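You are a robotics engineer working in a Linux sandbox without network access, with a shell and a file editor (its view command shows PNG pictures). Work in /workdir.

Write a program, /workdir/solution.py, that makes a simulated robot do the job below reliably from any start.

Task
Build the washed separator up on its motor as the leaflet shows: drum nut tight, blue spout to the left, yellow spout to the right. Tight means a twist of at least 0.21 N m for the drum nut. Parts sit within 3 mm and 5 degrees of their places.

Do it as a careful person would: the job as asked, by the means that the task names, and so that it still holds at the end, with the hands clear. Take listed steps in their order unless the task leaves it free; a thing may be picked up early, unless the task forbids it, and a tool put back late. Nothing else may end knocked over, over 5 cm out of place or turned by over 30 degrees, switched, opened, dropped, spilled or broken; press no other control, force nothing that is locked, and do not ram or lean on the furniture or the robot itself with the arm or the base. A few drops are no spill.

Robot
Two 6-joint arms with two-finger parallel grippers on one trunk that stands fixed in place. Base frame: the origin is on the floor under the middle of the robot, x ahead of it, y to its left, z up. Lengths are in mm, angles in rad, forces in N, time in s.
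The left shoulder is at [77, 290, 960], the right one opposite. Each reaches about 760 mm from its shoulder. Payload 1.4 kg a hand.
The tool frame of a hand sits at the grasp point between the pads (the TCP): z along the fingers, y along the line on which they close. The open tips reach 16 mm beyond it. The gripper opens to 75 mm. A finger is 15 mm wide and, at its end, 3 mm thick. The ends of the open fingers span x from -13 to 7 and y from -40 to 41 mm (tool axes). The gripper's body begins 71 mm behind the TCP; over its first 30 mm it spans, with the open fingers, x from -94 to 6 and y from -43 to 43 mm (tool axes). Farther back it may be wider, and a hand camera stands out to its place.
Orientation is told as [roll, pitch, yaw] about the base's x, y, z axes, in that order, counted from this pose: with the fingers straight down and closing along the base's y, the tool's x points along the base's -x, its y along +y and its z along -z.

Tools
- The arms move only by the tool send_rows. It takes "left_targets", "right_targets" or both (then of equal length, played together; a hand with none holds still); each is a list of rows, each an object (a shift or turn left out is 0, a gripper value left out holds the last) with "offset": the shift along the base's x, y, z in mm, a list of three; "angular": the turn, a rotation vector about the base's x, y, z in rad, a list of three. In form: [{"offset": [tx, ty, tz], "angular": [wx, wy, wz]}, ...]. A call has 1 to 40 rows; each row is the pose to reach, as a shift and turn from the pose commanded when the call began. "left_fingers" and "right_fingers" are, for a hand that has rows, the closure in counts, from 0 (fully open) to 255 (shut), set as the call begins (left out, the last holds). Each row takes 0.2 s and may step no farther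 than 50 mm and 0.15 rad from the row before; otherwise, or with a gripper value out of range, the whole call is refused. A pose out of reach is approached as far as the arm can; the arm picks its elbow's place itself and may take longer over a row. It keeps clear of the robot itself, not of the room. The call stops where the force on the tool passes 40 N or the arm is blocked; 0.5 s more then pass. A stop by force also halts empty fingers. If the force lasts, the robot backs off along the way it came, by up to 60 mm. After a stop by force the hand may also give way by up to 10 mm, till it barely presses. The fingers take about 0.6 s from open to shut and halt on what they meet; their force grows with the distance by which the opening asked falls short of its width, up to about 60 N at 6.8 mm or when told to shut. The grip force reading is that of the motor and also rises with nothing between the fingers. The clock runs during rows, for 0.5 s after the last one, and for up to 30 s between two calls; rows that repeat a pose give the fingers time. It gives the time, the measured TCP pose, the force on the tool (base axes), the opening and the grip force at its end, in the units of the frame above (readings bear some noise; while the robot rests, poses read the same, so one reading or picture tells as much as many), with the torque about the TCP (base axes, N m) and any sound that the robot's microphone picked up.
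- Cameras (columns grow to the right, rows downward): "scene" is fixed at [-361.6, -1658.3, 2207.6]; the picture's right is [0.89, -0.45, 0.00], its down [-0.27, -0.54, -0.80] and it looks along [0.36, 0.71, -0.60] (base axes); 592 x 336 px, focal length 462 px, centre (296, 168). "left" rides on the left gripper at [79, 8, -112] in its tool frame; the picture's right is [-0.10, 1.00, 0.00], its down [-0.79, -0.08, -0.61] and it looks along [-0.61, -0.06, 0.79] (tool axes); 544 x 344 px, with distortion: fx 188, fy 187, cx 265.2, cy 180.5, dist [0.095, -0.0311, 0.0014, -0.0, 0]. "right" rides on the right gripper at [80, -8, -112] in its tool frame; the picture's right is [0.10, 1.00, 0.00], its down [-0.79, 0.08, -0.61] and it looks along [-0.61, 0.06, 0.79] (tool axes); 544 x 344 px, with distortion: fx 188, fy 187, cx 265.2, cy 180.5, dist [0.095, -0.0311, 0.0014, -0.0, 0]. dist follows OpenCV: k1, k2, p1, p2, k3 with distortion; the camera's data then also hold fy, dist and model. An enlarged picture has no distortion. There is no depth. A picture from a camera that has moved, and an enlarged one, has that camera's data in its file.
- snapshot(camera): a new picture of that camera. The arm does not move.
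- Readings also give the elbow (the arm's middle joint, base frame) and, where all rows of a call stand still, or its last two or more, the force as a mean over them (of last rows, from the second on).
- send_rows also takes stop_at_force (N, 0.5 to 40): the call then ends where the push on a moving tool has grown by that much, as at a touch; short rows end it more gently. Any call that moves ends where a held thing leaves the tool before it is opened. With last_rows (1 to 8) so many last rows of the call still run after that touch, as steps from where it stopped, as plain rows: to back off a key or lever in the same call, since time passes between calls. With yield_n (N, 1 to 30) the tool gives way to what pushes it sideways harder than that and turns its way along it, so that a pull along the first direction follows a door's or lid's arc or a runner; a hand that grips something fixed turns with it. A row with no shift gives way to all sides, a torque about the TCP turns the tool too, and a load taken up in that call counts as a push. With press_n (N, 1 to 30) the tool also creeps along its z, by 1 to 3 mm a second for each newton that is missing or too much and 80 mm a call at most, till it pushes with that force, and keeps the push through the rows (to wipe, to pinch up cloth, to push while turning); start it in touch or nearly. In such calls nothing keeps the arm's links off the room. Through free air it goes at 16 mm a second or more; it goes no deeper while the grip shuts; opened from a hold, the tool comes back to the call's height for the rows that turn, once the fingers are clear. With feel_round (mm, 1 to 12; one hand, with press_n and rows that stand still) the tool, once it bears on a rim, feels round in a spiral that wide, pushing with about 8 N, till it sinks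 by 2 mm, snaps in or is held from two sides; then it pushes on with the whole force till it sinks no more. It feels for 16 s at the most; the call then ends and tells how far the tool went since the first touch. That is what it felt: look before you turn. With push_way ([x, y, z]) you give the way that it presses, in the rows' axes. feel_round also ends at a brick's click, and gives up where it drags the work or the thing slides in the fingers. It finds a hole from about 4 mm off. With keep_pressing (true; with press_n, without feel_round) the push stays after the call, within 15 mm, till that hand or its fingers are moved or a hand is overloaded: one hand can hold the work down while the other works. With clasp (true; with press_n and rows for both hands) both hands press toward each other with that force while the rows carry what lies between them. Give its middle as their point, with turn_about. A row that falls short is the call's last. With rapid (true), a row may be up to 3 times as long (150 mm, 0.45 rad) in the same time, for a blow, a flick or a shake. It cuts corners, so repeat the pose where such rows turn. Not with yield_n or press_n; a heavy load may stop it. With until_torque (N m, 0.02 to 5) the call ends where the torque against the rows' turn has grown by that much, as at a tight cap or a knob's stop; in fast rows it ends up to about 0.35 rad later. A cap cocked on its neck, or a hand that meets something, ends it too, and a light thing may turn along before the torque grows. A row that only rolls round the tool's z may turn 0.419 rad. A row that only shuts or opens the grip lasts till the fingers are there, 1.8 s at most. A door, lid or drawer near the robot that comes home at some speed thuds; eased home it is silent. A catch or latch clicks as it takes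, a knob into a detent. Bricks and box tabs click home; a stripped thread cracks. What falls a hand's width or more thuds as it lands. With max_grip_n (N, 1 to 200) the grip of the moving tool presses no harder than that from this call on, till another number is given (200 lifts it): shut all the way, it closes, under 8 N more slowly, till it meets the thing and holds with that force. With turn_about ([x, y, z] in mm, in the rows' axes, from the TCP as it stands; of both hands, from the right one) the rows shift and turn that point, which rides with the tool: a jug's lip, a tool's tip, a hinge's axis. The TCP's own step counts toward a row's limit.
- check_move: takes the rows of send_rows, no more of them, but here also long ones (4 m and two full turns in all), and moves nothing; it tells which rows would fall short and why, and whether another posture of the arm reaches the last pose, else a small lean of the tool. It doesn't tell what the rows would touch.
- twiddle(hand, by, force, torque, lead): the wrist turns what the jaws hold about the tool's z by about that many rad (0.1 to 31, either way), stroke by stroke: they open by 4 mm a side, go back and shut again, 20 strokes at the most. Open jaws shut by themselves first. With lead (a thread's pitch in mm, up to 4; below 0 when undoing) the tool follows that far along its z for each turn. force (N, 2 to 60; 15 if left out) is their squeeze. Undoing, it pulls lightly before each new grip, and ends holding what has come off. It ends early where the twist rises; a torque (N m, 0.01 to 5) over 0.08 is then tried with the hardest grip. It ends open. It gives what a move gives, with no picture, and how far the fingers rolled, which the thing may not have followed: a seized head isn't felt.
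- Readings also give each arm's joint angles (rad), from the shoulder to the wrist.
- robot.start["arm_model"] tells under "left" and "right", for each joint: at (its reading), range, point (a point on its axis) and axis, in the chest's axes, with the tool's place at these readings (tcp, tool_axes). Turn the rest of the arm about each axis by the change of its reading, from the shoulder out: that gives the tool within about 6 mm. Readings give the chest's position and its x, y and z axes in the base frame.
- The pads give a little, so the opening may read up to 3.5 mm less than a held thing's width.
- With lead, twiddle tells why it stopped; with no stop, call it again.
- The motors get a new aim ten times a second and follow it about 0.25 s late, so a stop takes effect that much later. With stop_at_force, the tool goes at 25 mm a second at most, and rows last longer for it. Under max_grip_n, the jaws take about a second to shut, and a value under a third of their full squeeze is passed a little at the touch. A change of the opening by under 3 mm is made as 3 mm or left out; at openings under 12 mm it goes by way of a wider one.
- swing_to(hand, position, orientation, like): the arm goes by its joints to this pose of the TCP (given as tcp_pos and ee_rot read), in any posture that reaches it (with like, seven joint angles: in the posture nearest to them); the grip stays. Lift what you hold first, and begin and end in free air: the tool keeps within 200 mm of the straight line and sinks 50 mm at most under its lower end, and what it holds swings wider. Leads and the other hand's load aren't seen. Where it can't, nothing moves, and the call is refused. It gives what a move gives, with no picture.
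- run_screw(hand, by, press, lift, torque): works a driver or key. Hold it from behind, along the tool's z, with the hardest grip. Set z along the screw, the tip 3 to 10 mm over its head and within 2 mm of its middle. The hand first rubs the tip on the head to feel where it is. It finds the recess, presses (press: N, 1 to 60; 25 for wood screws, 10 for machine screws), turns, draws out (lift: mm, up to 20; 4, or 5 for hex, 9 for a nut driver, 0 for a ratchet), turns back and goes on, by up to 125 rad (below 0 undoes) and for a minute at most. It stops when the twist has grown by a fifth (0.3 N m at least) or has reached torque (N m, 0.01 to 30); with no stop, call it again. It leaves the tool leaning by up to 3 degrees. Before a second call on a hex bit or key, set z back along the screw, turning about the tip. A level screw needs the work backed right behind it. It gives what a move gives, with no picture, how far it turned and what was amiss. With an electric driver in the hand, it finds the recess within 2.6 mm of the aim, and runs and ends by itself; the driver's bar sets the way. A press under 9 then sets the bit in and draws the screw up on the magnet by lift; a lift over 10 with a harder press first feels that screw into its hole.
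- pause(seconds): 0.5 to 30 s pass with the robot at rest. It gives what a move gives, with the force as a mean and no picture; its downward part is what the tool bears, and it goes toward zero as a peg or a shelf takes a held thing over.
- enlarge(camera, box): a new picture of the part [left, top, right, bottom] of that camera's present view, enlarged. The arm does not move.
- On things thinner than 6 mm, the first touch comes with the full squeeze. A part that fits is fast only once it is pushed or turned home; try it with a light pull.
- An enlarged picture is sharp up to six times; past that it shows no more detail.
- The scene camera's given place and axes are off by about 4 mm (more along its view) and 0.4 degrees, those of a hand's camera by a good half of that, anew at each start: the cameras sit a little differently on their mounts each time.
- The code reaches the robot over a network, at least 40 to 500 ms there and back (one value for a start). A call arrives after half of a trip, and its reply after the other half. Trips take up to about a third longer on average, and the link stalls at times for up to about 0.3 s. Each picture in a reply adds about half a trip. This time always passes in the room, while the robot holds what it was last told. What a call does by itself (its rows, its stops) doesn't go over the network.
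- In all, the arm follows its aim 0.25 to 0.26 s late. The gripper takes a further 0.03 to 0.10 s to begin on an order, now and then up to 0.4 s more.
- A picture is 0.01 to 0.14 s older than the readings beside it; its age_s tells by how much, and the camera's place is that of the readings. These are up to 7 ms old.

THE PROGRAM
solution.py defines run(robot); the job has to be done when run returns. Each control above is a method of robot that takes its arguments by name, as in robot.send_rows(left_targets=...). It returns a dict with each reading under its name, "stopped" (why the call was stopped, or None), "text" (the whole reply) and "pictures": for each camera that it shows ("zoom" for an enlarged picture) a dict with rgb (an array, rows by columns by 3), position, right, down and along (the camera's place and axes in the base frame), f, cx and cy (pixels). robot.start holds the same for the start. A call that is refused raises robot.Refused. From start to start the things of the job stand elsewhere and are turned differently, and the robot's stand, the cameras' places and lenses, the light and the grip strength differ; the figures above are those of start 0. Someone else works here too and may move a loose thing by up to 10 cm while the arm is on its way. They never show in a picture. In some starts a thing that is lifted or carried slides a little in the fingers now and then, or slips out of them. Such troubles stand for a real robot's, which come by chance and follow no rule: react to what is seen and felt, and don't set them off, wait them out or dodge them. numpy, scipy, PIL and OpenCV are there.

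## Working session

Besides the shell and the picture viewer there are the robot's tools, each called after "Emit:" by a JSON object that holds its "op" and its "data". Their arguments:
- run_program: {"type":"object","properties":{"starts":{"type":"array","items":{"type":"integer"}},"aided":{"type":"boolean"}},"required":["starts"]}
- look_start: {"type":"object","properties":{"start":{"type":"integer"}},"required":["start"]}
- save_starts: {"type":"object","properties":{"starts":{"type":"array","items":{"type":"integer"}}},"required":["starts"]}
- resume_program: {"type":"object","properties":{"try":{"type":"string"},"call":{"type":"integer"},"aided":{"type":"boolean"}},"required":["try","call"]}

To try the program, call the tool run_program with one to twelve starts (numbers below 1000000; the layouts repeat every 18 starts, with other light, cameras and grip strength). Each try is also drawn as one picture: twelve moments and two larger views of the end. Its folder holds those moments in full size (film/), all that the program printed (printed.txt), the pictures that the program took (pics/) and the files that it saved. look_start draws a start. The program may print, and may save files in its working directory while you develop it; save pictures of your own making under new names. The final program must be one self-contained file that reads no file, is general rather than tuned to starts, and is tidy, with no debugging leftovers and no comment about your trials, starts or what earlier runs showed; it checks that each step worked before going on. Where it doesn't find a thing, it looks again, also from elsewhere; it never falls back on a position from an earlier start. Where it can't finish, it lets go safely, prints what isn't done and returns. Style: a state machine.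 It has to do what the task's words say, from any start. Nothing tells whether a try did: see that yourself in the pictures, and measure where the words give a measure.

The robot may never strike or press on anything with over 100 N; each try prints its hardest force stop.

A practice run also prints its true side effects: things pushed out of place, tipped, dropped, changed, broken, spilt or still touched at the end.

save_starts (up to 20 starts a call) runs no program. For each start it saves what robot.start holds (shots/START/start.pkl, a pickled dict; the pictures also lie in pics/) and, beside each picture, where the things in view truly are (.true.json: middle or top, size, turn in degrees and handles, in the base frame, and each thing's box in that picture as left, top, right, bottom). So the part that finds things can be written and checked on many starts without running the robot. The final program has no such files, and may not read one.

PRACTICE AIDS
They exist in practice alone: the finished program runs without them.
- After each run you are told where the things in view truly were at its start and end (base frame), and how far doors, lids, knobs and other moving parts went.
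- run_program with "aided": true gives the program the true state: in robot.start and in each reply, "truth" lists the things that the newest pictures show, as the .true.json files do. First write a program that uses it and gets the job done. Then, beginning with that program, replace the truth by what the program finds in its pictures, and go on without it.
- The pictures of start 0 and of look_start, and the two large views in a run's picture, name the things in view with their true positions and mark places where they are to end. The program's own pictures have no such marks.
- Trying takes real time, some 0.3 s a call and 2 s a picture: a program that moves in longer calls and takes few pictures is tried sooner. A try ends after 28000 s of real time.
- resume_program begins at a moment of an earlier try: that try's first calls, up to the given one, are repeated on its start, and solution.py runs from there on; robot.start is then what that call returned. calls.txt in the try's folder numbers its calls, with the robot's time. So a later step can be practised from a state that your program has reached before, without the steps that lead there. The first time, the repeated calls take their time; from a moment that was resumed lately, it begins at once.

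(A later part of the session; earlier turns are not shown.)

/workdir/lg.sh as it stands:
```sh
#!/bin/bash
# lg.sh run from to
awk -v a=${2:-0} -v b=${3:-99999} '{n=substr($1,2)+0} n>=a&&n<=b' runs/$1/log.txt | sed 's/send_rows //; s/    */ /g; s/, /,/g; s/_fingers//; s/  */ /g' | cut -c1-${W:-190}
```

```bash
cd /workdir; cat src/f_find.py; cat lib.py; cat ed.py
```

```text
# ---------------------------------------------------------------- looking for things

class Eyes:
    """Finds and measures things with the hands' cameras, and learns the arms' errors from them."""
    # Where to look over the table from: bearing (toward the other arm), reach, height and pitch.
    POSTS = ((0.5, 390, 1010, 0.25), (0.6, 270, 990, -0.05), (-0.35, 270, 990, -0.05), (-0.4, 400, 1010, 0.3),
             (0.05, 430, 990, 0.3), (0.95, 360, 1000, 0.15), (-0.85, 350, 1000, 0.15))
    REST = (-0.6, 300, 1030, 0.3)
    SURE = 0.72

    def __init__(self, scene):
        self.scene, self.calibration, self.arms = scene, scene.calibration, scene.arms
        self.motor_views = []
        self.support_marks = []

    def travel(self, arm, pos, rot, opening=None, part=None):
        """Takes the hand to a pose by a clear way, with the other arm at rest."""
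        for other in self.arms.values():
            if other is not arm:
                self.rest(other)
        self.go(arm, arm.joints(pos, rot), opening, part)

    def go(self, arm, goal, opening=None, part=None):
        if joint_room(goal) < 0:
            raise Trouble('a pose is out of reach')
        for _ in range(3):
            early = opening is not None and all(self.scene.gaps(arm_spheres(arm, arm.posture.q, width)).min() > 10
                                                for width in np.linspace(arm.opening, opening, 4))
            path = self.scene.route(arm, goal, max(arm.opening, opening if early else 0), part)
            stopped = arm.follow(path, opening=opening if early else None)
            if not stopped or norm(chain(goal)[0] - chain(arm.posture.q)[0]) < 6:
                return arm.grip(opening) if opening is not None and not early else None
            if part is not None and arm.opening < part.kind.grip.width - 5:
                break
        raise Trouble('the arm was stopped: %s' % stopped)

    def rise(self, arm, height, part=None):
        """Takes the hand straight up, by as much of this height as is in reach and clear."""
        pos, rot = arm.pose()
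        heights = np.linspace(0, max(height, 0), 25)
        path = arm.joints(pos + heights[:, None] * UP, rot)
        gaps = self.scene.clearances(arm, path, arm.opening, part)
        heights = heights[np.cumprod((joint_room(path) > 0) & (gaps > min(gaps[0] - 4, 12))) > 0]
        if len(heights) and heights[-1] > 2:
            arm.move(pos + heights[-1] * UP, rot, 50)

    def post_pose(self, arm, post):
        heading, reach, height, pitch = post
        yaw = -np.sign(arm.foot[1]) * heading
        pos = arm.foot * FLAT + about(2, yaw) @ [reach, 0, height]
        options = attitude(yaw, pitch + np.arange(0, 0.6, 0.04))
        return pos, options[np.argmax(joint_room(arm.joints(pos, options)) > 0.08)]

    def rest(self, arm):
        pos, rot = self.post_pose(arm, self.REST)
        if norm(arm.pose()[0] - pos) > 60:
            self.go(arm, arm.joints(pos, rot))

    def overlook(self, arm, post):
        self.travel(arm, *self.post_pose(arm, post), opening=Arm.WIDEST)
        return arm.look()

    def face(self, arm, point, distance, yaw=0.0, pitch=0.2, above=0.25, opening=None):
        """Brings the camera this far from the point, as near to the wanted attitude as there is room for."""
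        yaws, pitches, distances = (a.ravel() for a in np.meshgrid(
            np.arange(-1.2, 1.21, 0.15), np.arange(-0.2, 1.01, 0.1), distance + np.array([0, 35, 80, 140, 220])))
        rot = attitude(bearing(point - arm.foot) + yaws, pitches)
        eye = self.calibration.mount(arm.name)[0]
        sight = about(1, above) @ unit([0, 0, -16] - eye)
        pos = point - distances[:, None] * (rot @ sight) - rot @ eye
        costs = (self.scene.pose_costs(arm, pos, rot, opening or arm.opening) + 2 * (yaws - yaw) ** 2
                 + 3 * (pitches - pitch) ** 2 + (distances - distance) / 100)
        if not np.isfinite(costs.min()):
            raise Trouble('there is no place to look from')
        self.travel(arm, pos[costs.argmin()], rot[costs.argmin()], opening)

    def examine(self, arm, guess, leeway, but=None):
        """An enlarged picture of a body, with room for a spout's tube, and the fit to it."""
        points = frame_points(guess, 5 + 2 * leeway[0])
        if but is not None and but.kind.tube:
            points = np.vstack([points, guess.pos + grid([125, 125, 0], 125)[1::2]])
        view = arm.look(points)
        return view, match(view, guess, leeway, self.scene.bodies(but))

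    def sight_tube(self, part, view):
        """How far a spout's tube is turned from where it is thought to be, by this view or by others."""
        body, others = part.body, self.scene.bodies(part)
        middle = body.pos + body.rot @ [70, 0, 15]
        arms = sorted(self.arms.values(), key=lambda arm: norm(middle + 150 * body.rot[:, 0] - arm.foot))
        for arm, yaw in [(arm, yaw) for arm in arms for yaw in (0, 0.5, -0.5)]:
            turned = part.kind.tube.turn_in(view, body, others, 0.5)
            if turned is not None:
                return turned
            self.face(arm, middle, 260, yaw, 0.1, 0.3)
            view, fit = self.examine(arm, part.body, (2.5, 2.5, 2.5, 0.02), part)
            body = Body(fit.shape, fit.pos, body.rot)
        raise Trouble('the tube of the %s is not to be seen' % part.kind.name)

    def learn(self):
        """Solves the calibration anew and moves the known things with it."""
        self.calibration.solve()
        scene = self.scene
        for part in [scene.motor] + scene.parts:
            if part.placed:
                part.body.pos = scene.motor.body.point(part.seat) + part.off_axis
            elif part.body is not None and part.landmark is not None:
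                part.body.pos = self.calibration.place(part.landmark, part.height)
        for body, (landmark, height) in zip(scene.supports, self.support_marks):
            body.pos = self.calibration.place(landmark, height)

    def orient(self, arm):
        """Sights the spouts, which stand out by their colour, while the camera may still be many degrees off."""
        spouts = [part for part in self.scene.parts if part.kind.tube]
        places = grid([330, 700, 0], 7) + [470, 0, self.calibration.table]
        for post in self.POSTS:
            view = self.overlook(arm, post)
            pos, rot = arm.pose()
            eye, axes, found = view.eye, view.axes, []
            for error in np.array([0, -4, 4, -8, 8, -12, 12]) * DEG:
                tilt = turn(error * rot[:, 1])
                view.eye, view.axes = pos + tilt @ (eye - pos), tilt @ axes
                for part in spouts:
                    for _, place in seek(view, part.kind.shape, places, 1):
                        fit = match(view, Body(part.kind.shape, place), (5, 5, 12, 0.05))
                        found.append((fit.support * min(fit.count, 120), part,
                                      Body(fit.shape, eye + (fit.pos - view.eye) @ tilt, tilt.T @ fit.rot)))
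            for _, part, guess in sorted(found, key=lambda entry: -entry[0])[:2]:
                close, fit = self.examine(arm, guess, (3, 3, 8, 0.03))
                if fit.support > 0.85 and fit.count > 150:
                    self.calibration.add(arm.name, close, fit, self.calibration.new_landmark(fit.pos), 0)
                    self.calibration.solve(4)
                    return self.learn()
        raise Trouble('no spout is to be seen')

    def study_motor(self, arm):
        """Sights the motor from several sides, and the fingertips against it."""
        motor = self.scene.motor
        for distance, yaw, pitch in ((300, 0.6, 0.25), (280, 0, 0.7), (290, -0.6, 0.35)):
            self.face(arm, motor.body.point(60), distance, yaw, pitch, 0.3)
            view, fit = self.examine(arm, motor.body, (8, 8, 6, 0.02), motor)
            if fit.support > self.SURE:
                self.calibration.add(arm.name, view, fit, motor.landmark, 0)
                self.motor_views.append((view, fit))
                self.learn()
        for yaw in (0, 0.4, -0.4):
            self.face(arm, motor.body.point(90), 230, yaw, 0.3, 0, opening=36)
            if sight_fingers(arm) == 2:
                break
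        self.learn()

    def read_motor_turn(self):
        angles = np.arange(-30, 30.1, 0.25) * DEG
        scores = sum(lug_scores(view, fit, angles) for view, fit in self.motor_views)
        self.scene.motor.body.rot = about(2, angles[np.argmax(scores)])

    def places_for(self, kind, height):
        """Where on the table a part of this kind may be, given what is known to stand there."""
        places = grid([330, 800, 0], np.clip(kind.shape.radius / 7, 3, 6)) + [470, 0, self.calibration.table + height]
        places = places[np.min([norm((places - arm.foot) * FLAT) for arm in self.arms.values()], 0) < 740]
        for body in self.scene.bodies():
            places = places[norm((places - body.pos) * FLAT) > 0.8 * (min(body.shape.radius, 60) + kind.shape.radius)]
        return places

    def recognise(self, arm, view, parts, heights=None):
        """Seeks the parts in a whole view, and takes a closer look at what seems to be one."""
        for kind in dict.fromkeys(part.kind for part in parts):
            missing = [part for part in parts if part.kind is kind and part.body is None]
            arm.refresh(view)
            found = []
            for height in (heights or [kind.rest]) if missing else ():
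                for _, place in seek(view, kind.shape, self.places_for(kind, height), len(missing) + 3):
                    fit = Fit(view, Body(kind.shape, place), (4, 4, 3, 0.015), self.scene.bodies(), 2.5)
                    if fit.support > 0.45 and view.sees(frame_points(fit, 0)).mean() > 0.65:
                        found.append((fit, height))
            found.sort(key=lambda entry: -entry[0].support * entry[0].colour)
            misses = 0
            for rough, height in found:
                if missing and misses < 2 and all(
                        norm((rough.pos - body.pos) * FLAT) > kind.shape.radius for body in self.scene.bodies()):
                    if self.confirm(arm, missing[0], Body(kind.shape, rough.pos), height):
                        missing.pop(0)
                    else:
                        misses += 1

    def confirm(self, arm, part, guess, height):
        kind = part.kind
        view, fit = self.examine(arm, guess, (3, 3, 4, 0.015), part)
        if fit.support < self.SURE or fit.colour < 0.45 or abs(fit.measured.pos[2] - self.calibration.table - height) > 18:
            return False
        heading = kind.tube.turn_in(view, Body(kind.shape, fit.pos), self.scene.bodies(part)) if kind.tube else 0
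        if heading is None:
            return False
        part.body, part.height = Body(kind.shape, fit.pos, about(2, heading)), height
        part.landmark = self.calibration.new_landmark(fit.pos)
        self.calibration.add(arm.name, view, fit, part.landmark, height)
        if height == kind.rest and kind in SUPPORTS and self.scene.unknown_height:
            self.scene.supports.append(Body(SUPPORTS[kind], fit.pos))
            self.support_marks.append((part.landmark, height))
        self.learn()
        return True

    def sweep(self, parts, heights=None):
        """Looks over the table from one post after another till the parts are found."""
        for posts in (self.POSTS[:2], self.POSTS[2:4], self.POSTS[4:]):
            for hand in reversed(HANDS):
                for post in posts:
                    if any(part.body is None for part in parts):
                        self.recognise(self.arms[hand], self.overlook(self.arms[hand], post), parts, heights)

    def search(self, part):
        """Looks for a part round the place where it was last, then all over the table."""
        heights = list(dict.fromkeys([0, part.kind.rest, BOARD_TOP]))
        if part.last_seen is not None:
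            point = part.last_seen * FLAT + self.calibration.table * UP
            arm = min(self.arms.values(), key=lambda arm: norm(point - arm.foot))
            for yaw in (0, 0.6, -0.6):
                if part.body is None:
                    self.face(arm, point, 320, yaw, 0.1, 0.3, Arm.WIDEST)
                    self.recognise(arm, arm.look(), [part], heights)
        self.sweep([part], heights)

    def survey(self):
        """Finds the motor and, as far as they are to be seen, all parts."""
        scene = self.scene
        for arm in self.arms.values():
            self.orient(arm)
        self.sweep([scene.motor])
        if scene.motor.body is None:
            raise Trouble('the motor is not to be seen')
        for hand in reversed(HANDS):
            self.study_motor(self.arms[hand])
        self.read_motor_turn()
        self.sweep(sorted(scene.parts, key=lambda part: (part.kind.shape.colour in ('pale', 'black', 'brass'),
                                                         -part.kind.shape.radius)))
        self.lay_out()

    def lay_out(self):
        """Works out the rack's rails and the stretch of the table that things have stood on."""
        scene = self.scene
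        scene.unknown_height = 0.0
        pegs = np.array([body.pos[:2] for body in scene.supports if body.shape is not STAND]).reshape(-1, 2)
        steps = (pegs[:, None] - pegs).reshape(-1, 2)
        steps = steps[(norm(steps) > 70) & (norm(steps) < 105)]
        heading = np.angle(np.exp(4j * bearing(steps)).sum()) / 4
        for body in scene.supports:
            if body.shape is BOARD:
                scene.rails = carried(RAILS, body.pos, about(2, heading))
        places = grid([330, 800, 0], 20)[:, :2] + [470, 0]
        scene.area = places[Delaunay([body.pos[:2] for body in scene.bodies()]).find_simplex(places) >= 0]
import os; os.environ['OMP_NUM_THREADS']='1'; os.environ['OPENBLAS_NUM_THREADS']='1'
import glob,pickle,sys,time,types
sol=types.ModuleType('sol'); sys.modules['sol']=sol
for _f in sorted(glob.glob(globals().get('SRC','/workdir/src')+'/[a-y]*.py')): exec(compile(open(_f).read(),_f,'exec'),sol.__dict__)
globals().update({k:v for k,v in sol.__dict__.items() if not k.startswith('__')})
cv2.setNumThreads(1)
np.set_printoptions(precision=2,suppress=True,linewidth=200)
def draw(view,bodies,sc=1,others=(),label=''):
    im=(255*(view.rgb[:,:,::-1]/255.)**0.75).astype(np.uint8)
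    e=cv2.morphologyEx(view.hidden,cv2.MORPH_GRADIENT,np.ones((2,2),np.uint8))>0; im[e]=(255,120,0)
    if sc!=1: im=cv2.resize(im,None,fx=sc,fy=sc,interpolation=cv2.INTER_CUBIC)
    for k,b in enumerate(bodies):
        rows=visible_edges(view,b,[o for o in list(bodies)+list(others) if o is not b],7)
        for u,v in (view.project(b.pos+rows[:,:3]@b.rot.T)+.5)*sc-.5:
            if abs(u)<3000 and abs(v)<3000: cv2.circle(im,(int(u*16),int(v*16)),12,[(0,255,0),(255,0,255),(0,255,255)][k%3],-1,cv2.LINE_AA,4)
    cv2.putText(im,label,(3,im.shape[0]-6),0,.45,(0,255,255),1)
    return im
def tile(ims,cols,out='/workdir/v/a.png',sc=1):
    H=max(i.shape[0] for i in ims);W=max(i.shape[1] for i in ims);M=np.zeros(((len(ims)+cols-1)//cols*H,cols*W,3),np.uint8)
    for k,i in enumerate(ims): M[k//cols*H:k//cols*H+i.shape[0],k%cols*W:k%cols*W+i.shape[1]]=i
    cv2.imwrite(out,M if sc==1 else cv2.resize(M,None,fx=sc,fy=sc,interpolation=cv2.INTER_AREA))
NAMED={k:v for k,v in sol.__dict__.items() if isinstance(v,(Kind,Shape))}
NAMED.update({k+'.shape':v.shape for k,v in list(NAMED.items()) if isinstance(v,Kind)}); NAMED['PEDESTAL']=Scene.PEDESTAL
IDS={id(v):k for k,v in NAMED.items()}
def _vstate(self): return {k:v for k,v in self.__dict__.items() if k not in('image','maps')}
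def _vset(self,d): self.__dict__.update(d); self.maps={}; self.image=cv2.GaussianBlur(self.rgb.astype(np.float32),(0,0),0.7)
View.__getstate__=_vstate; View.__setstate__=_vset
import gzip
def dump(obj,path,robot=None):
    class P(pickle.Pickler):
        def persistent_id(s,o): return 'robot' if o is robot and o is not None else IDS.get(id(o))
    with gzip.open(path,'wb',compresslevel=1) as f: P(f).dump(obj)
def undump(path,robot=None):
    class U(pickle.Unpickler):
        def persistent_load(s,k): return robot if k=='robot' else NAMED[k]
    return U(gzip.open(path,'rb')).load()
def sname(shape): return IDS.get(id(shape),'?').split('.')[0]
Stack.hides=lambda s,p,e: np.zeros(len(p),bool)
def sub(p,*pairs):
    p='/workdir/src/'+p; s=open(p).read()
    for a,b in zip(pairs[::2],pairs[1::2]):
        assert s.count(a)==1,(p,a,s.count(a))
        s=s.replace(a,b)
    open(p,'w').write(s)
def between(p,a,b,new):
    p='/workdir/src/'+p; s=open(p).read(); i=s.index(a); j=s.index(b,i) if b else len(s)
    open(p,'w').write(s[:i]+new+s[j:])
```

```bash
cd /workdir; for s in 0 1 2 3; do echo "#### $s"; W=170 ./lg.sh 030_start$s | grep -E 'TROUBLE|sits|plan|centred' ; done
```

```text
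#### 0
[61 68s] plan drum base left 0 (-30,24) (-22,24) 1.0 
[84 102s] sits drum base [-0.28 0.37 1.19] 0.4 0.0 0.95 245
[84 102s] plan rubber ring right 1 (-8,44) (45,44) 2.6 
[110 142s] sits rubber ring [-0.8 -0.06 0.8 ] 0.6 0.0 0.64 295
[110 142s] plan cone disc right 0 (7,48) (37,48) 2.1 
[131 173s] sits cone disc [ 0.47 -0.03 1.41] 0.1 0.0 0.93 208
[131 173s] plan cone disc right 0 (22,44) (37,44) 2.2 
[151 213s] TROUBLE the cone disc does not go home
[163 229s] sits cone disc [-0.14 -0.61 1.5 ] 0.0 0.0 0.95 202
[163 229s] plan cone disc right 0 (15,44) (37,44) 2.2 
[181 266s] TROUBLE the cone disc does not go home
[194 293s] TROUBLE the cone disc does not go home
[209 322s] TROUBLE the cone disc does not go home
[224 351s] sits cone disc [-0.35 -0.03 1.03] 0.0 0.0 0.93 207
[224 351s] plan cone disc left 0 (-45,36) (-22,36) 1.5 
[246 387s] sits cone disc [-0.24 0.29 1.4 ] 0.0 0.0 0.97 195
[246 387s] plan cone disc right 0 (-8,48) (37,48) 2.2 
[269 427s] sits cone disc [-0.07 0.1 1.05] 0.1 0.0 0.91 203
[269 427s] plan cone disc right 0 (-8,48) (37,48) 2.1 
[288 456s] sits cone disc [-0.39 -1.04 0.81] 0.2 0.0 0.88 206
[288 456s] plan dividing disc right 0 (0,48) (37,48) 2.0 
[307 487s] sits dividing disc [-0.51 -0.27 0.94] 0.7 0.0 0.94 208
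[307 487s] plan drum cover left 0 (-53,28) (-22,28) 1.3 
[334 538s] TROUBLE the drum cover does not go home
[348 563s] sits drum cover [ 0.63 -0.75 1.38] 0.1 0.0 0.85 223
[348 563s] plan drum nut left 0 (-45,24) (-22,24) 1.2 
[370 592s] sits drum nut [0.58 0.02 0.17] 0.8 0.0 0.89 124
[502 891s] plan blue spout left 1 (-22,28) (-20,28) 1.3 
[522 926s] sits blue spout [ 1.4 -0.95 -0.81] 0.1 0.2 0.96 351
[522 926s] plan yellow spout left 1 (-5,44) (-23,44) 2.1 VIA [430. 300. 728.31]
[541 954s] plan yellow spout left -1 (14,24) (-58,24) 1.2 
[561 983s] centred [ 0.99 -0.67 0. ] [ 2.24 -0.82 2.18]
[567 994s] sits yellow spout [0.28 0.11 0.15] 0.1 0.9 0.95 379
[567 994s] plan float chamber left 0 (45,28) (-22,28) 1.2 
[592 1030s] centred [ 1.27 -0.56 0. ] [ 1.63 -1.21 2.39]
[595 1034s] sits float chamber [-0.88 -0.17 1.28] 0.1 0.0 0.88 375
[595 1034s] plan float right 0 (-53,52) (37,52) 3.9 
[617 1069s] centred [ 0.4 -0.73 0. ] [1.22 0.29 0.26]
[620 1072s] TROUBLE the float is not in its place
[688 1158s] TROUBLE the float is not to be seen
[753 1239s] TROUBLE the float is not to be seen
[815 1320s] TROUBLE the float is not to be seen
[879 1401s] TROUBLE the float is not to be seen
[943 1483s] TROUBLE the float is not to be seen
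#### 1
[68 76s] plan drum base left 0 (-22,24) (-22,24) 1.1 
[92 105s] sits drum base [-0.44 0.01 1.04] 0.4 0.0 0.95 235
[92 105s] plan rubber ring right -1 (0,44) (37,44) 2.6 
[113 135s] sits rubber ring [-0.31 -0.16 0.84] 0.2 0.0 0.78 280
[113 135s] plan cone disc left 0 (-30,40) (-22,40) 1.8 
[137 174s] sits cone disc [-0.84 -0.33 1.62] 0.2 0.0 0.93 184
[137 174s] plan cone disc right 0 (7,44) (37,44) 2.0 
[156 204s] sits cone disc [-0.21 -0.67 1.11] 0.2 0.0 0.95 212
[156 204s] plan cone disc right 0 (0,44) (37,44) 2.0 
[177 234s] sits cone disc [ 0.39 -0.24 1.39] 0.1 0.0 0.94 188
[177 234s] plan cone disc left 0 (-38,24) (-22,24) 1.1 
[200 270s] sits cone disc [-0.01 -0.75 1.68] 0.2 0.0 0.91 153
[200 270s] plan cone disc left 0 (-30,36) (-22,36) 1.5 
[222 305s] sits cone disc [ 0.27 -0.01 1.64] 0.1 0.0 0.91 175
[222 305s] plan cone disc right 0 (7,44) (37,44) 1.9 
[247 342s] sits cone disc [ 0.71 -0.02 1. ] 0.2 0.0 0.93 173
[247 342s] plan dividing disc right 0 (7,48) (37,48) 2.0 
[275 387s] sits dividing disc [-0.51 -0.25 1.28] 0.5 0.0 0.94 224
[275 387s] plan drum cover left 0 (-45,32) (-22,32) 1.3 
[297 421s] sits drum cover [-0.39 -0.2 1.89] 1.0 0.0 0.82 222
[297 421s] plan drum nut left 0 (-53,28) (-22,28) 1.2 
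[318 446s] sits drum nut [ 0.81 -0.33 0.13] 0.7 0.0 0.69 120
[504 795s] TROUBLE the drum nut is not to be seen on the drum
[559 875s] plan blue spout left 1 (-22,28) (-20,28) 1.3 
[585 915s] sits blue spout [ 0.74 0.14 -0.97] 0.2 0.7 0.98 311
[585 915s] plan yellow spout left 1 (-10,40) (-45,40) 1.9 VIA [410. 240. 728.68]
[605 943s] plan yellow spout left -1 (15,24) (-58,24) 1.3 
[623 969s] centred [0.74 0.14 0. ] [ 1.12 -0.93 2.47]
[629 979s] sits yellow spout [ 0.31 -0.81 0.27] 0.1 0.4 0.96 378
[629 979s] plan float chamber left 0 (37,28) (-22,28) 1.3 
[647 1008s] centred [ 1.05 -0.68 0. ] [ 1.15 -0.39 2.51]
[650 1011s] sits float chamber [0.36 0.18 0.42] 0.1 0.0 0.88 378
[650 1011s] plan float left 0 (-60,32) (-22,32) 1.3 
[670 1039s] centred [ 1.42 -0.49 0. ] [ 1. -0.21 -0.25]
[673 1042s] sits float [-0.57 -0.43 -0.94] 0.1 0.0 0.64 8
[673 1042s] plan milk bowl left -1 (7,29) (-60,29) 1.4 
[692 1069s] centred [ 1.42 -0.49 0. ] [-0.31 -0.06 1.29]
[695 1072s] sits milk bowl [-0.62 0.91 0.04] 0.1 0.0 0.77 349
[695 1072s] plan milk plug left 0 (-60,44) (-22,44) 1.9 
[715 1099s] sits milk plug [ 0.92 -0.6 -1.94] 1.5 0.0 0.91 104
#### 2
[72 99s] plan drum base left 0 (-30,24) (-22,24) 1.0 
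[91 129s] sits drum base [-0.16 -0.29 1.27] 0.3 0.0 0.84 247
[91 129s] plan rubber ring right -1 (0,44) (37,44) 2.6 
[113 165s] sits rubber ring [ 0.7 -0.26 0.38] 0.1 0.0 0.74 292
[113 165s] plan cone disc left 0 (-38,28) (-22,28) 1.2 
[140 220s] TROUBLE the cone disc does not go home
[151 236s] sits cone disc [-0.72 -0.8 2.25] 0.1 0.0 0.87 157
[151 236s] plan cone disc right 0 (15,44) (37,44) 1.9 
[177 281s] sits cone disc [-0.25 0.36 1.23] 0.2 0.0 0.95 209
[177 281s] plan cone disc right 0 (7,44) (37,44) 1.9 
[200 327s] TROUBLE the cone disc does not go home
[212 354s] TROUBLE the cone disc does not go home
[224 381s] TROUBLE the cone disc does not go home
[236 408s] TROUBLE the cone disc does not go home
[251 438s] sits cone disc [-0.01 0.44 1.16] 0.1 0.0 0.89 207
[251 438s] plan cone disc right 0 (-8,44) (37,44) 1.9 
[272 483s] TROUBLE the cone disc does not go home
[285 511s] TROUBLE the cone disc does not go home
[304 546s] sits cone disc [-0.41 0.28 1.13] 0.3 0.0 0.89 194
[304 546s] plan cone disc left 0 (-45,40) (-22,40) 1.7 
[329 590s] sits cone disc [-0.16 -0.17 1.43] 0.2 0.0 0.81 187
[329 590s] plan cone disc right 0 (15,44) (37,44) 1.9 
[350 629s] sits cone disc [0.18 0.09 0.66] 0.2 0.0 0.88 197
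[350 629s] plan dividing disc right 0 (7,48) (37,48) 2.0 
[382 686s] sits dividing disc [-0.83 -0.43 1.03] 0.7 0.0 0.89 220
[382 686s] plan drum cover left 0 (-60,28) (-22,28) 1.2 
[407 730s] sits drum cover [-0.16 -0.38 1.51] 0.3 0.0 0.87 210
[407 730s] plan drum nut left 0 (-38,24) (-22,24) 1.0 
[429 763s] sits drum nut [ 0.98 -0.32 -0.15] 0.9 0.0 0.62 120
[580 1112s] plan blue spout left -1 (-21,24) (-32,24) 1.1 
[598 1145s] sits blue spout [ 0.89 0.07 -1.08] 0.1 1.5 0.96 349
[598 1145s] plan yellow spout left 1 (35,36) (-47,36) 2.6 
[609 1163s] TROUBLE row 17 steps farther than a row can; nothing moved
[621 1185s] centred [0.89 0.07 0. ] [ 2.01 -0.86 1.64]
[628 1196s] sits yellow spout [ 0.29 -1.53 0.5 ] 0.2 1.2 0.93 383
[628 1196s] plan float chamber left 0 (30,28) (-22,28) 1.2 
[649 1233s] centred [ 1.11 -1.11 0. ] [ 1.56 -1.34 2.39]
[652 1236s] sits float chamber [ 0.44 -0.01 0.13] 0.0 0.0 0.86 384
[652 1236s] plan float right 0 (30,48) (37,48) 2.8 
[679 1282s] centred [ 1.55 -1.13 0. ] [ 0.85 -1.06 -5.33]
[682 1284s] TROUBLE the float is not in its place
[737 1378s] TROUBLE the float is not to be seen
#### 3
[84 107s] plan drum base left 0 (-22,20) (-22,20) 0.8 
[105 138s] sits drum base [-0.4 -0.18 1. ] 0.2 0.0 0.9 234
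[105 138s] plan rubber ring right -1 (-8,44) (37,44) 2.6 
[130 178s] sits rubber ring [ 1.12 0.19 -0.82] 2.2 0.0 0.75 216
[130 178s] plan cone disc left 0 (-38,36) (-22,36) 1.5 
[153 217s] sits cone disc [-0.52 0.57 3.07] 4.6 0.0 0.99 178
[153 217s] plan cone disc right 0 (15,44) (37,44) 1.9 
[176 254s] sits cone disc [0.42 1.3 2.64] 3.6 0.0 0.88 216
[176 254s] plan cone disc right 0 (15,44) (37,44) 1.9 
[197 297s] TROUBLE the cone disc does not go home
[212 321s] sits cone disc [0.31 0.1 1.16] 0.3 0.0 0.91 216
[212 321s] plan cone disc left 0 (-53,40) (-22,40) 1.7 
[234 360s] sits cone disc [ 0.63 -0.72 1.37] 0.1 0.0 0.93 187
[234 360s] plan cone disc left 0 (-45,24) (-22,24) 1.0 
[253 395s] sits cone disc [0.32 0.12 1.51] 0.1 0.0 0.89 153
[253 395s] plan cone disc right 0 (-15,44) (37,44) 1.9 
[280 436s] sits cone disc [-0.43 -0.3 0.79] 0.1 0.0 0.89 205
[280 436s] plan dividing disc right 0 (7,48) (37,48) 2.0 
[303 481s] TROUBLE the dividing disc does not go home
[316 508s] TROUBLE the dividing disc does not go home
[332 534s] sits dividing disc [-0.72 -0.57 1.03] 0.6 0.0 0.93 218
[332 534s] plan drum cover left 0 (-38,28) (-22,28) 1.2 
[354 571s] sits drum cover [ 0.41 -0.19 1.11] 0.2 0.0 0.91 222
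[354 571s] plan drum nut left 0 (-60,20) (-22,20) 1.0 
[373 599s] sits drum nut [ 0.36 -0.34 0.41] 0.8 0.0 0.91 116
[474 861s] TROUBLE the drum nut is not to be seen on the drum
[501 905s] TROUBLE the drum nut is not to be seen on the drum
[519 935s] TROUBLE the drum nut is not to be seen on the drum
[537 966s] TROUBLE the drum nut is not to be seen on the drum
[545 979s] TROUBLE the drum does not look as it should
[551 988s] TROUBLE the drum does not look as it should
```

```bash
cd /workdir; W=230 ./lg.sh 030_start0 140 224 | cut -c1-230
```

```text
[140 188s] fit DISC sup 0.67 col 0.67 n 119 at [546.7 101.4 921. ] d [1.5 1.5 0.7] tilt [-1.6 -0.2] sd [0.82 0.69 0.13]
[140 188s] held cone disc 0.81 [-4.29 -0.29 4.97] [2.85 2.78]
[140 188s] fit STACK sup 0.70 col 0.86 n 716 at [545.2 99.4 728. ] d [ 0.2 -1.3 -0.1] tilt [0.6 0.5] sd [0.21 0.2 0.1 ]
[140 188s] == insert cone disc believed [540.2 95.7 920.9] true [544.0,99.0,931.0] z[922.0,939.0] tilt 0 yaw -73.0
[141 191s] r 4 -> [546.1,97.9,912.5] F [0.5,1.0,0.8] M [-0.01,0.03,-0.04] open 57.0 16.4 
[142 192s] r 2 -> [547.4,98.7,917.5] F [0.1,-0.7,-0.4] M [-0.01,-0.01,-0.02] open 57.0 16.8 
[143 193s] r 4 -> [548.6,101.3,904.0] F [0.7,-0.1,0.6] M [-0.05,0.03,-0.01] open 57.0 16.8 
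[144 194s] r 2 -> [547.6,98.8,896.1] F [2.7,1.9,0.5] M [-0.01,0.04,-0.07] open 57.0 16.7 
[145 195s] r 2 -> [547.1,99.3,895.3] F [-0.2,0.0,-0.3] M [-0.02,0.01,0.02] open 57.0 16.4 
[146 196s] r 2 -> [547.2,99.8,898.4] F [-2.8,-2.6,1.0] M [-0.05,-0.01,-0.03] open 57.0 16.6 
[146 196s] at mouth [-0.22 0.21 -0.82]
[147 198s] r 5 -> [549.9,102.7,895.0] F [-1.1,-0.8,1.3] M [0.0,0.04,0.02] open 57.0 16.7 
[147 198s] inserted 37.0 [2.63 2.7 9.81]
[148 202s] r 15 -> [552.3,101.0,894.5] F [-0.2,-0.9,1.9] M [0.01,0.01,0.02] open 57.0 16.7 
[148 202s] felt 37.0 [4.36 1.84 9.32]
[149 205s] r 15 -> [552.7,101.8,894.3] F [0.0,1.0,1.3] M [0.01,0.0,-0.01] open 57.0 16.6 
[149 205s] felt 37.0 [4.93 2.38 9.13]
[150 209s] r 15 -> [552.1,101.4,893.8] F [-1.1,-0.9,-0.2] M [0.02,-0.02,-0.01] open 57.0 17.1 
[150 209s] felt 37.0 [4.24 2.14 8.62]
[151 213s] r 15 -> [551.7,101.0,894.0] F [1.3,0.6,1.7] M [-0.03,-0.03,-0.03] open 57.0 16.7 
[151 213s] felt 37.0 [3.75 1.83 8.82]
[151 213s] TROUBLE the cone disc does not go home
[151 213s] == recover cone disc believed [550.6 102.8 883.9] true [555.0,108.0,894.0] z[880.0,908.0] tilt 8 yaw -73.0
[152 215s] r 7 -> [553.3,99.5,930.8] F [-0.9,-1.1,-0.4] M [0.01,0.0,-0.02] open 57.0 16.5 
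[152 215s] == carry cone disc believed [552. 102.3 920.6] true [556.0,107.0,931.0] z[917.0,944.0] tilt 8 yaw -73.0
[153 216s] r 3 -> [547.8,97.7,928.7] F [-0.8,-1.3,-0.7] M [-0.01,-0.03,0.01] open 57.0 17.0 
[153 216s] == align cone disc believed [547.1 99.5 918.5] true [552.0,104.0,929.0] z[914.0,943.0] tilt 9 yaw -73.0
[154 216s] fit DISC sup 0.70 col 0.71 n 104 at [550.5 102.9 919.8] d [3.3 3.1 0.7] tilt [7.5 7.3] sd [0.66 0.51 0.12]
[154 216s] held cone disc 0.93 [ 6.43 0.27 -5.79] [7.21 5.6 ]
[154 216s] fit STACK sup 0.74 col 0.95 n 725 at [545.2 100. 728.4] d [ 0.3 -0.6 0.2] tilt [0.3 0.1] sd [0.2 0.19 0.09]
[154 216s] == insert cone disc believed [553.9 105.2 920. ] true [552.0,104.0,929.0] z[914.0,943.0] tilt 9 yaw -73.0
[155 219s] r 5 -> [542.7,94.0,915.3] F [0.9,0.3,0.3] M [-0.02,0.0,-0.01] open 57.0 16.3 
[156 220s] r 2 -> [540.0,93.5,915.3] F [0.3,0.5,0.0] M [0.0,0.02,0.0] open 57.0 16.9 
[157 221s] r 4 -> [539.5,93.9,900.0] F [-0.2,-0.2,0.5] M [-0.01,0.02,0.0] open 57.0 17.3 
[158 222s] r 2 -> [539.7,94.3,896.6] F [0.5,-0.2,-0.1] M [-0.02,0.03,0.01] open 57.0 16.8 
[158 222s] at mouth [ 0.18 -0.16 0.14]
[159 224s] r 5 -> [540.9,95.2,883.3] F [1.4,0.4,-0.1] M [0.01,0.01,0.02] open 57.0 17.0 
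[159 224s] inserted 37.0 [1.41 0.52 0.89]
[160 226s] r 7 -> [540.5,95.5,858.6] F [0.5,-0.1,0.4] M [-0.04,0.02,0.03] open 57.0 16.6 
[160 226s] inserted 12 [1.17 0.28 1.32]
[160 226s] == release cone disc believed [547.2 100.6 851.7] true [544.0,99.0,861.0] z[852.0,870.0] tilt 0 yaw -74.0
[161 227s] r 1 {'right': 17} -> [540.3,95.8,858.7] F [0.3,-0.5,0.6] M [0.01,0.03,0.01] open 70.1 0.0 
[162 229s] r 8 -> [542.7,93.1,920.4] F [0.0,-0.1,0.0] M [-0.02,0.0,0.01] open 70.1 0.1 
[162 229s] == check cone disc believed [546. 100.3 838.4] true [545.0,99.0,849.0] z[840.0,857.0] tilt 0 yaw -74.0
[163 229s] fit DISC sup 0.95 col 1.00 n 202 at [545.9 99.8 839.5] d [-0.1 -0.5 1.1] tilt [0. 0.] sd [0.16 0.13 0.09]
[163 229s] fit STACK sup 0.76 col 0.73 n 731 at [545.8 100.4 728. ] d [ 0.9 -0.2 -0.2] tilt [ 0.1 -0. ] sd [0.23 0.21 0.09]
[163 229s] sits cone disc [-0.14 -0.61 1.5 ] 0.0 0.0 0.95 202
[163 229s] == choose cone disc believed [544.9 100.7 838.2] true [545.0,99.0,849.0] z[840.0,857.0] tilt 0 yaw -74.0
[163 229s] plan cone disc right 0 (15,44) (37,44) 2.2 
[163 229s] == approach cone disc believed [ 602.2 -100.3 748.2] true [601.0,-100.0,758.0] z[750.0,767.0] tilt 0 yaw -89.0
[164 233s] r 10 {'right': 17} -> [599.0,-101.5,830.2] F [-0.2,-0.1,0.0] M [-0.03,-0.08,-0.03] open 70.1 0.0 
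[165 233s] fit DISC sup 0.89 col 0.87 n 252 at [ 602.2 -100.4 748.4] d [-0. -0.2 0.2] tilt [0.2 0.1] sd [0.17 0.06 0.11]
[166 235s] r 5 -> [598.1,-101.7,787.9] F [-0.2,0.1,1.0] M [0.01,0.0,-0.01] open 70.1 0.1 
[167 235s] fit DISC sup 0.83 col 0.77 n 328 at [ 602.7 -100.6 748.4] d [ 0.5 -0.1 0. ] tilt [0.2 0.3] sd [0.15 0.05 0.05]
[167 235s] == grasp cone disc believed [ 602.7 -100.6 748.4] true [601.0,-100.0,758.0] z[750.0,767.0] tilt 0 yaw -89.0
[168 237s] r 6 -> [595.2,-102.2,753.0] F [-0.6,-0.6,0.7] M [0.01,0.01,0.04] open 70.1 0.1 
[169 238s] r 2 -> [598.4,-101.1,756.8] F [-0.1,-0.4,-0.5] M [-0.02,-0.01,-0.03] open 70.1 0.1 
[170 240s] r 1 {'max_grip_n': 20,'right': 255} -> [598.6,-101.4,756.8] F [-0.9,0.1,0.6] M [-0.04,0.02,0.01] open 56.3 16.1 
[171 242s] r 6 -> [600.9,-101.2,790.0] F [0.8,0.4,0.6] M [0.01,0.02,0.01] open 56.3 16.0 
[171 242s] == carry cone disc believed [604.8 -99.3 781.5] true [603.0,-100.0,792.0] z[783.0,800.0] tilt 0 yaw -89.0
[172 245s] r 11 -> [540.8,96.0,936.3] F [-0.5,-0.3,0.3] M [0.0,0.01,0.0] open 56.3 16.3 
[172 245s] == align cone disc believed [545. 100.7 924.3] true [544.0,100.0,935.0] z[926.0,944.0] tilt 1 yaw -66.0
[173 245s] fit DISC sup 0.70 col 0.81 n 121 at [546. 102. 924.7] d [0.8 0.9 0.3] tilt [-2.4 0.1] sd [0.76 0.64 0.13]
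[173 245s] held cone disc 0.79 [-8.81 -0.65 9.14] [5.04 4.7 ]
[173 245s] fit STACK sup 0.79 col 0.90 n 719 at [544.8 100.2 727.7] d [-0. -0.4 -0.5] tilt [0.4 0.2] sd [0.2 0.19 0.09]
[173 245s] == insert cone disc believed [535.5 92.8 924.7] true [544.0,100.0,935.0] z[926.0,944.0] tilt 1 yaw -66.0
[174 247s] r 5 -> [552.5,104.2,920.0] F [0.8,1.0,-0.1] M [-0.05,0.0,0.03] open 56.3 16.0 
[175 249s] r 4 -> [551.7,105.1,905.6] F [-0.4,0.3,0.8] M [0.03,0.0,0.0] open 56.3 15.8 
[176 250s] r 2 -> [551.0,104.4,900.3] F [-0.2,-0.2,0.8] M [0.02,-0.02,-0.02] open 56.3 16.3 
[176 250s] at mouth [-0.57 0.16 -0.45]
[177 251s] r 5 -> [555.3,107.4,898.4] F [0.1,1.4,3.6] M [-0.04,0.03,0.02] open 56.3 15.7 
[177 251s] inserted 34.0 [ 3.45 3.14 11.71]
[178 255s] r 15 -> [555.7,107.0,898.1] F [-0.4,-0.4,1.4] M [0.01,-0.04,0.0] open 56.3 15.9 
[178 255s] felt 34.0 [ 3.56 3.14 11.4 ]
[179 259s] r 15 -> [555.1,107.3,897.8] F [0.2,0.2,1.7] M [0.0,-0.02,0.03] open 56.3 15.6 
[179 259s] felt 34.0 [ 3.36 3. 11.09]
[180 262s] r 15 -> [555.9,106.7,897.7] F [-1.7,-1.0,1.3] M [0.03,0.02,-0.01] open 56.3 15.9 
[180 262s] felt 34.0 [ 3.75 2.89 10.99]
[181 266s] r 15 -> [555.2,107.0,897.7] F [-1.0,-1.0,1.5] M [-0.03,-0.02,-0.02] open 56.3 16.0 
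[181 266s] felt 34.0 [ 3.29 2.85 11. ]
[181 266s] TROUBLE the cone disc does not go home
[181 266s] == recover cone disc believed [549.5 103.8 885.5] true [556.0,112.0,898.0] z[886.0,910.0] tilt 6 yaw -66.0
[182 268s] r 7 -> [555.4,106.4,929.0] F [3.0,2.2,0.7] M [-0.02,0.05,0.0] open 56.3 16.0 
[182 268s] == carry cone disc believed [549.4 104.2 916.8] true [556.0,112.0,928.0] z[916.0,939.0] tilt 6 yaw -65.0
[183 270s] r 3 -> [552.5,102.9,928.3] F [-0.7,-0.1,-0.7] M [-0.02,-0.02,0.03] open 56.3 16.1 
[183 270s] == align cone disc believed [546.3 100.8 916.2] true [554.0,108.0,927.0] z[916.0,938.0] tilt 4 yaw -66.0
[184 270s] fit DISC sup 0.72 col 0.57 n 122 at [548.2 102.2 916.9] d [1.8 1.2 0.7] tilt [0. 0.4] sd [0.76 0.75 0.06]
[184 270s] held cone disc 0.72 [ 1.87 -0.19 -1.27] [0.01 0.36]
[184 270s] fit STACK sup 0.85 col 1.00 n 697 at [545.4 99.4 727.8] d [ 0.5 -1.2 -0.4] tilt [0.6 0.4] sd [0.22 0.2 0.09]
[184 270s] == insert cone disc believed [548.2 102.2 916.9] true [554.0,108.0,927.0] z[916.0,938.0] tilt 4 yaw -66.0
[185 272s] r 3 -> [550.4,103.1,917.4] F [1.9,1.7,0.6] M [-0.01,0.01,0.05] open 56.3 16.0 
[186 273s] r 4 -> [550.7,103.0,899.9] F [0.1,-0.3,0.1] M [-0.01,0.02,-0.02] open 56.3 16.5 
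[187 274s] r 2 -> [549.8,101.6,896.8] F [-0.2,0.5,0.2] M [-0.02,0.01,0.01] open 56.3 16.3 
[188 275s] r 2 -> [550.3,101.1,896.4] F [-1.2,-0.2,0.0] M [0.0,0.02,0.0] open 56.3 15.5 
[189 276s] r 2 -> [551.6,102.3,901.1] F [-0.4,-0.7,0.1] M [0.03,0.0,0.02] open 56.3 15.6 
[189 276s] at mouth [0.02 0.7 0.94]
[190 278s] r 5 -> [554.3,105.4,897.4] F [-0.1,0.9,1.3] M [0.02,-0.02,0.0] open 56.3 15.7 
[190 278s] inserted 34.0 [ 2.86 3.45 11.25]
[191 282s] r 15 -> [557.4,104.3,898.1] F [-0.9,-0.2,2.1] M [-0.03,0.05,0.0] open 56.3 15.5 
[191 282s] felt 34.0 [ 5.7 2.64 11.98]
[192 286s] r 15 -> [557.5,104.7,897.9] F [0.0,0.1,2.0] M [-0.01,0.0,-0.01] open 56.3 15.5 
[192 286s] felt 34.0 [ 5.86 2.99 11.77]
[193 289s] r 15 -> [556.9,104.5,897.8] F [-0.8,-0.9,0.9] M [-0.01,0.0,-0.02] open 56.3 15.3 
[193 289s] felt 34.0 [ 5.38 2.61 11.69]
[194 293s] r 15 -> [556.9,104.7,897.7] F [-1.0,-0.7,1.3] M [-0.01,0.03,0.04] open 56.3 16.2 
[194 293s] felt 34.0 [ 5.56 2.61 11.58]
[194 293s] TROUBLE the cone disc does not go home
[194 293s] == recover cone disc believed [552.6 103.2 886.3] true [558.0,110.0,897.0] z[886.0,909.0] tilt 5 yaw -66.0
[195 295s] r 7 -> [559.0,104.1,933.4] F [0.3,-0.4,0.7] M [0.03,-0.02,-0.02] open 56.3 15.8 
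[195 295s] == carry cone disc believed [554.4 103.7 922. ] true [560.0,110.0,933.0] z[922.0,944.0] tilt 4 yaw -66.0
[196 296s] r 3 -> [552.0,102.6,931.5] F [0.2,-0.5,-0.4] M [0.0,-0.01,0.02] open 56.3 15.6 
[196 296s] == align cone disc believed [548.4 100.7 920.1] true [555.0,106.0,931.0] z[920.0,941.0] tilt 3 yaw -66.0
[197 296s] fit DISC sup 0.78 col 0.67 n 119 at [550.3 102.2 920.7] d [1.4 1.2 0.2] tilt [0.2 0.2] sd [0.75 0.73 0.06]
[197 296s] held cone disc 0.78 [ 1.37 0.11 -1.33] [0.17 0.17]
[197 296s] fit STACK sup 0.81 col 1.00 n 639 at [545.3 100.2 728. ] d [ 0.5 -0.4 -0.2] tilt [0.4 0.3] sd [0.22 0.21 0.09]
[197 296s] == insert cone disc believed [550.3 102.2 920.7] true [555.0,106.0,931.0] z[920.0,941.0] tilt 3 yaw -66.0
[198 298s] r 3 -> [550.7,100.0,919.7] F [3.0,2.7,0.1] M [0.01,0.03,-0.04] open 56.3 15.6 
[199 299s] r 2 -> [548.9,100.9,918.8] F [0.8,0.9,0.1] M [0.0,0.01,0.01] open 56.3 16.1 
[200 301s] r 4 -> [549.8,102.1,902.6] F [-0.1,-0.1,0.2] M [0.04,0.0,0.02] open 56.3 16.4 
[201 302s] r 2 -> [549.2,103.2,902.1] F [-0.4,0.3,1.3] M [-0.03,-0.02,0.0] open 56.3 15.9 
[202 303s] r 2 -> [547.4,102.6,897.0] F [0.7,0.1,1.5] M [0.0,0.05,-0.02] open 56.3 16.3 
[203 304s] r 2 -> [547.6,102.5,897.0] F [0.0,-1.9,-0.7] M [0.0,0.03,0.0] open 56.3 16.1 
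[204 305s] r 2 -> [549.0,102.8,900.8] F [-0.3,0.3,-0.2] M [0.03,-0.01,-0.01] open 56.3 16.6 
[204 305s] at mouth [0.18 0.8 0.67]
[205 307s] r 5 -> [550.7,104.3,896.2] F [-0.5,-0.5,1.7] M [-0.01,0.01,0.01] open 56.3 15.9 
[205 307s] inserted 34.0 [ 1.93 2.03 10.1 ]
[206 310s] r 15 -> [553.4,104.8,897.1] F [0.3,0.0,1.2] M [-0.04,0.04,-0.02] open 56.3 16.2 
[206 310s] felt 34.0 [ 4.1 3.14 11.01]
[207 314s] r 15 -> [553.4,105.1,897.2] F [-0.4,0.1,1.6] M [-0.02,0.01,0.01] open 56.3 15.9 
[207 314s] felt 34.0 [ 4.26 3.15 11.13]
[208 318s] r 15 -> [553.1,104.5,896.9] F [-1.0,-0.8,0.4] M [0.05,0.03,0.0] open 56.3 16.1 
[208 318s] felt 34.0 [ 4.26 2.25 10.83]
[209 322s] r 15 -> [552.4,105.6,896.9] F [0.2,0.8,1.6] M [-0.05,0.02,-0.02] open 56.3 16.1 
[209 322s] felt 34.0 [ 3.85 2.99 10.82]
[209 322s] TROUBLE the cone disc does not go home
[209 322s] == recover cone disc believed [550.4 104.1 885.8] true [554.0,111.0,897.0] z[886.0,908.0] tilt 4 yaw -66.0
[210 324s] r 7 -> [554.9,101.9,932.8] F [-1.6,-1.2,0.1] M [0.0,-0.02,0.01] open 56.3 16.7 
[210 324s] == carry cone disc believed [551.5 102.8 921.7] true [556.0,108.0,932.0] z[921.0,942.0] tilt 4 yaw -66.0
[211 325s] r 3 -> [550.6,101.0,933.3] F [0.0,0.6,-0.3] M [0.0,0.04,0.03] open 56.3 16.3 
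[211 325s] == align cone disc believed [547.5 101.5 922.1] true [552.0,106.0,932.0] z[922.0,942.0] tilt 3 yaw -66.0
[212 325s] fit DISC sup 0.81 col 0.67 n 120 at [548.5 102.2 922.5] d [0.9 0.5 0.2] tilt [ 0. -0.] sd [0.79 0.82 0.06]
[212 325s] held cone disc 0.81 [ 0.8 -0.12 -0.64] [ 0. -0.02]
[212 325s] fit STACK sup 0.80 col 1.00 n 631 at [545.4 99.7 728.2] d [ 0.5 -0.9 0. ] tilt [0.2 0.1] sd [0.22 0.22 0.1 ]
[212 325s] == insert cone disc believed [548.5 102.2 922.5] true [552.0,106.0,932.0] z[922.0,942.0] tilt 3 yaw -66.0
[213 327s] r 3 -> [548.6,99.5,922.9] F [0.1,0.0,-0.2] M [0.03,0.01,0.0] open 56.3 16.0 
[214 328s] r 2 -> [548.4,98.9,919.6] F [-0.4,0.7,0.0] M [-0.03,0.01,-0.03] open 56.3 16.1 
[215 329s] r 4 -> [547.7,101.1,900.2] F [0.7,0.1,0.3] M [0.0,0.03,-0.01] open 56.3 16.2 
[215 329s] at mouth [0.18 0.49 0.09]
[216 331s] r 5 -> [551.2,105.1,896.2] F [-0.3,0.0,2.0] M [0.0,0.01,0.0] open 56.3 16.5 
[216 331s] inserted 34.0 [ 3.92 3.84 10.14]
[217 335s] r 15 -> [552.6,103.3,896.2] F [-0.2,-1.5,0.8] M [0.05,0.02,-0.03] open 56.3 16.1 
[217 335s] felt 34.0 [ 4.35 3.24 10.15]
[218 338s] r 15 -> [553.2,105.1,896.6] F [-0.6,-1.2,1.6] M [-0.02,0.0,-0.02] open 56.3 15.5 
[218 338s] felt 34.0 [ 5.46 4.41 10.54]
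[219 342s] r 15 -> [553.1,103.8,896.3] F [-0.5,-1.2,1.9] M [0.02,-0.01,-0.02] open 56.3 16.1 
[219 342s] felt 34.0 [ 5.28 3.17 10.26]
[220 346s] r 15 -> [545.8,98.2,879.5] F [-1.1,-0.5,-0.8] M [0.01,0.01,-0.04] open 56.3 15.8 
[220 346s] felt 34.0 [-1.87 -2.45 -6.57]
[221 348s] r 6 -> [546.4,101.1,863.9] F [-0.5,0.4,1.0] M [0.02,0.03,0.01] open 56.3 15.9 
[221 348s] inserted 12 [-0.57 -0.75 -0.12]
[221 348s] == release cone disc believed [545.4 99.2 853.1] true [549.0,104.0,863.0] z[854.0,873.0] tilt 1 yaw -66.0
[222 349s] r 1 {'right': 17} -> [546.8,101.0,864.2] F [0.2,-0.5,0.4] M [-0.01,0.01,-0.01] open 70.4 0.0 
[223 351s] r 8 -> [548.3,98.9,922.6] F [0.0,-0.4,-0.3] M [0.01,0.0,0.03] open 70.4 0.1 
[223 351s] == check cone disc believed [546. 100. 841.2] true [545.0,100.0,851.0] z[843.0,860.0] tilt 0 yaw -67.0
[224 351s] fit DISC sup 0.93 col 1.00 n 207 at [546.3 100. 842.2] d [ 0.2 -0. 1. ] tilt [0. 0.] sd [0.15 0.13 0.1 ]
[224 351s] fit STACK sup 0.81 col 0.80 n 779 at [545.2 99. 728.2] d [ 0.3 -1.6 -0. ] tilt [0.7 0.5] sd [0.23 0.21 0.1 ]
[224 351s] sits cone disc [-0.35 -0.03 1.03] 0.0 0.0 0.93 207
[224 351s] == choose cone disc believed [544.9 100.6 841.2] true [545.0,100.0,851.0] z[843.0,860.0] tilt 0 yaw -67.0
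[224 351s] plan cone disc left 0 (-45,36) (-22,36) 1.5 
[224 351s] == approach cone disc believed [ 514.3 -102.3 748.2] true [513.0,-102.0,758.0] z[750.0,767.0] tilt 0 yaw -89.0
```

```bash
cd /workdir; cat mont.py; cd runs/030_start0/v; python3 /workdir/mont.py /workdir/v/a.png 2 1 0140.jpg 0154.jpg 0173.jpg 0184.jpg; python3 -c "
import cv2; print(cv2.imread('0140.jpg').shape)"
```

```text
import sys,cv2,numpy as np
# mont.py out cols scale files...
out,cols,sc=sys.argv[1],int(sys.argv[2]),float(sys.argv[3])
ims=[]
for f in sys.argv[4:]:
    im=cv2.imread(f)
    if im is None: print('missing',f); continue
    if sc!=1: im=cv2.resize(im,None,fx=sc,fy=sc,interpolation=cv2.INTER_AREA if sc<1 else cv2.INTER_CUBIC)
    cv2.putText(im,f.split('/')[-1][:-4][-30:],(3,13),0,0.45,(0,255,255),1)
    ims.append(im)
H=max(i.shape[0] for i in ims);W=max(i.shape[1] for i in ims)
rows=(len(ims)+cols-1)//cols
M=np.zeros((rows*H,cols*W,3),np.uint8)
for k,i in enumerate(ims): M[k//cols*H:k//cols*H+i.shape[0],k%cols*W:k%cols*W+i.shape[1]]=i
cv2.imwrite(out,M)
(346, 544, 3)
```

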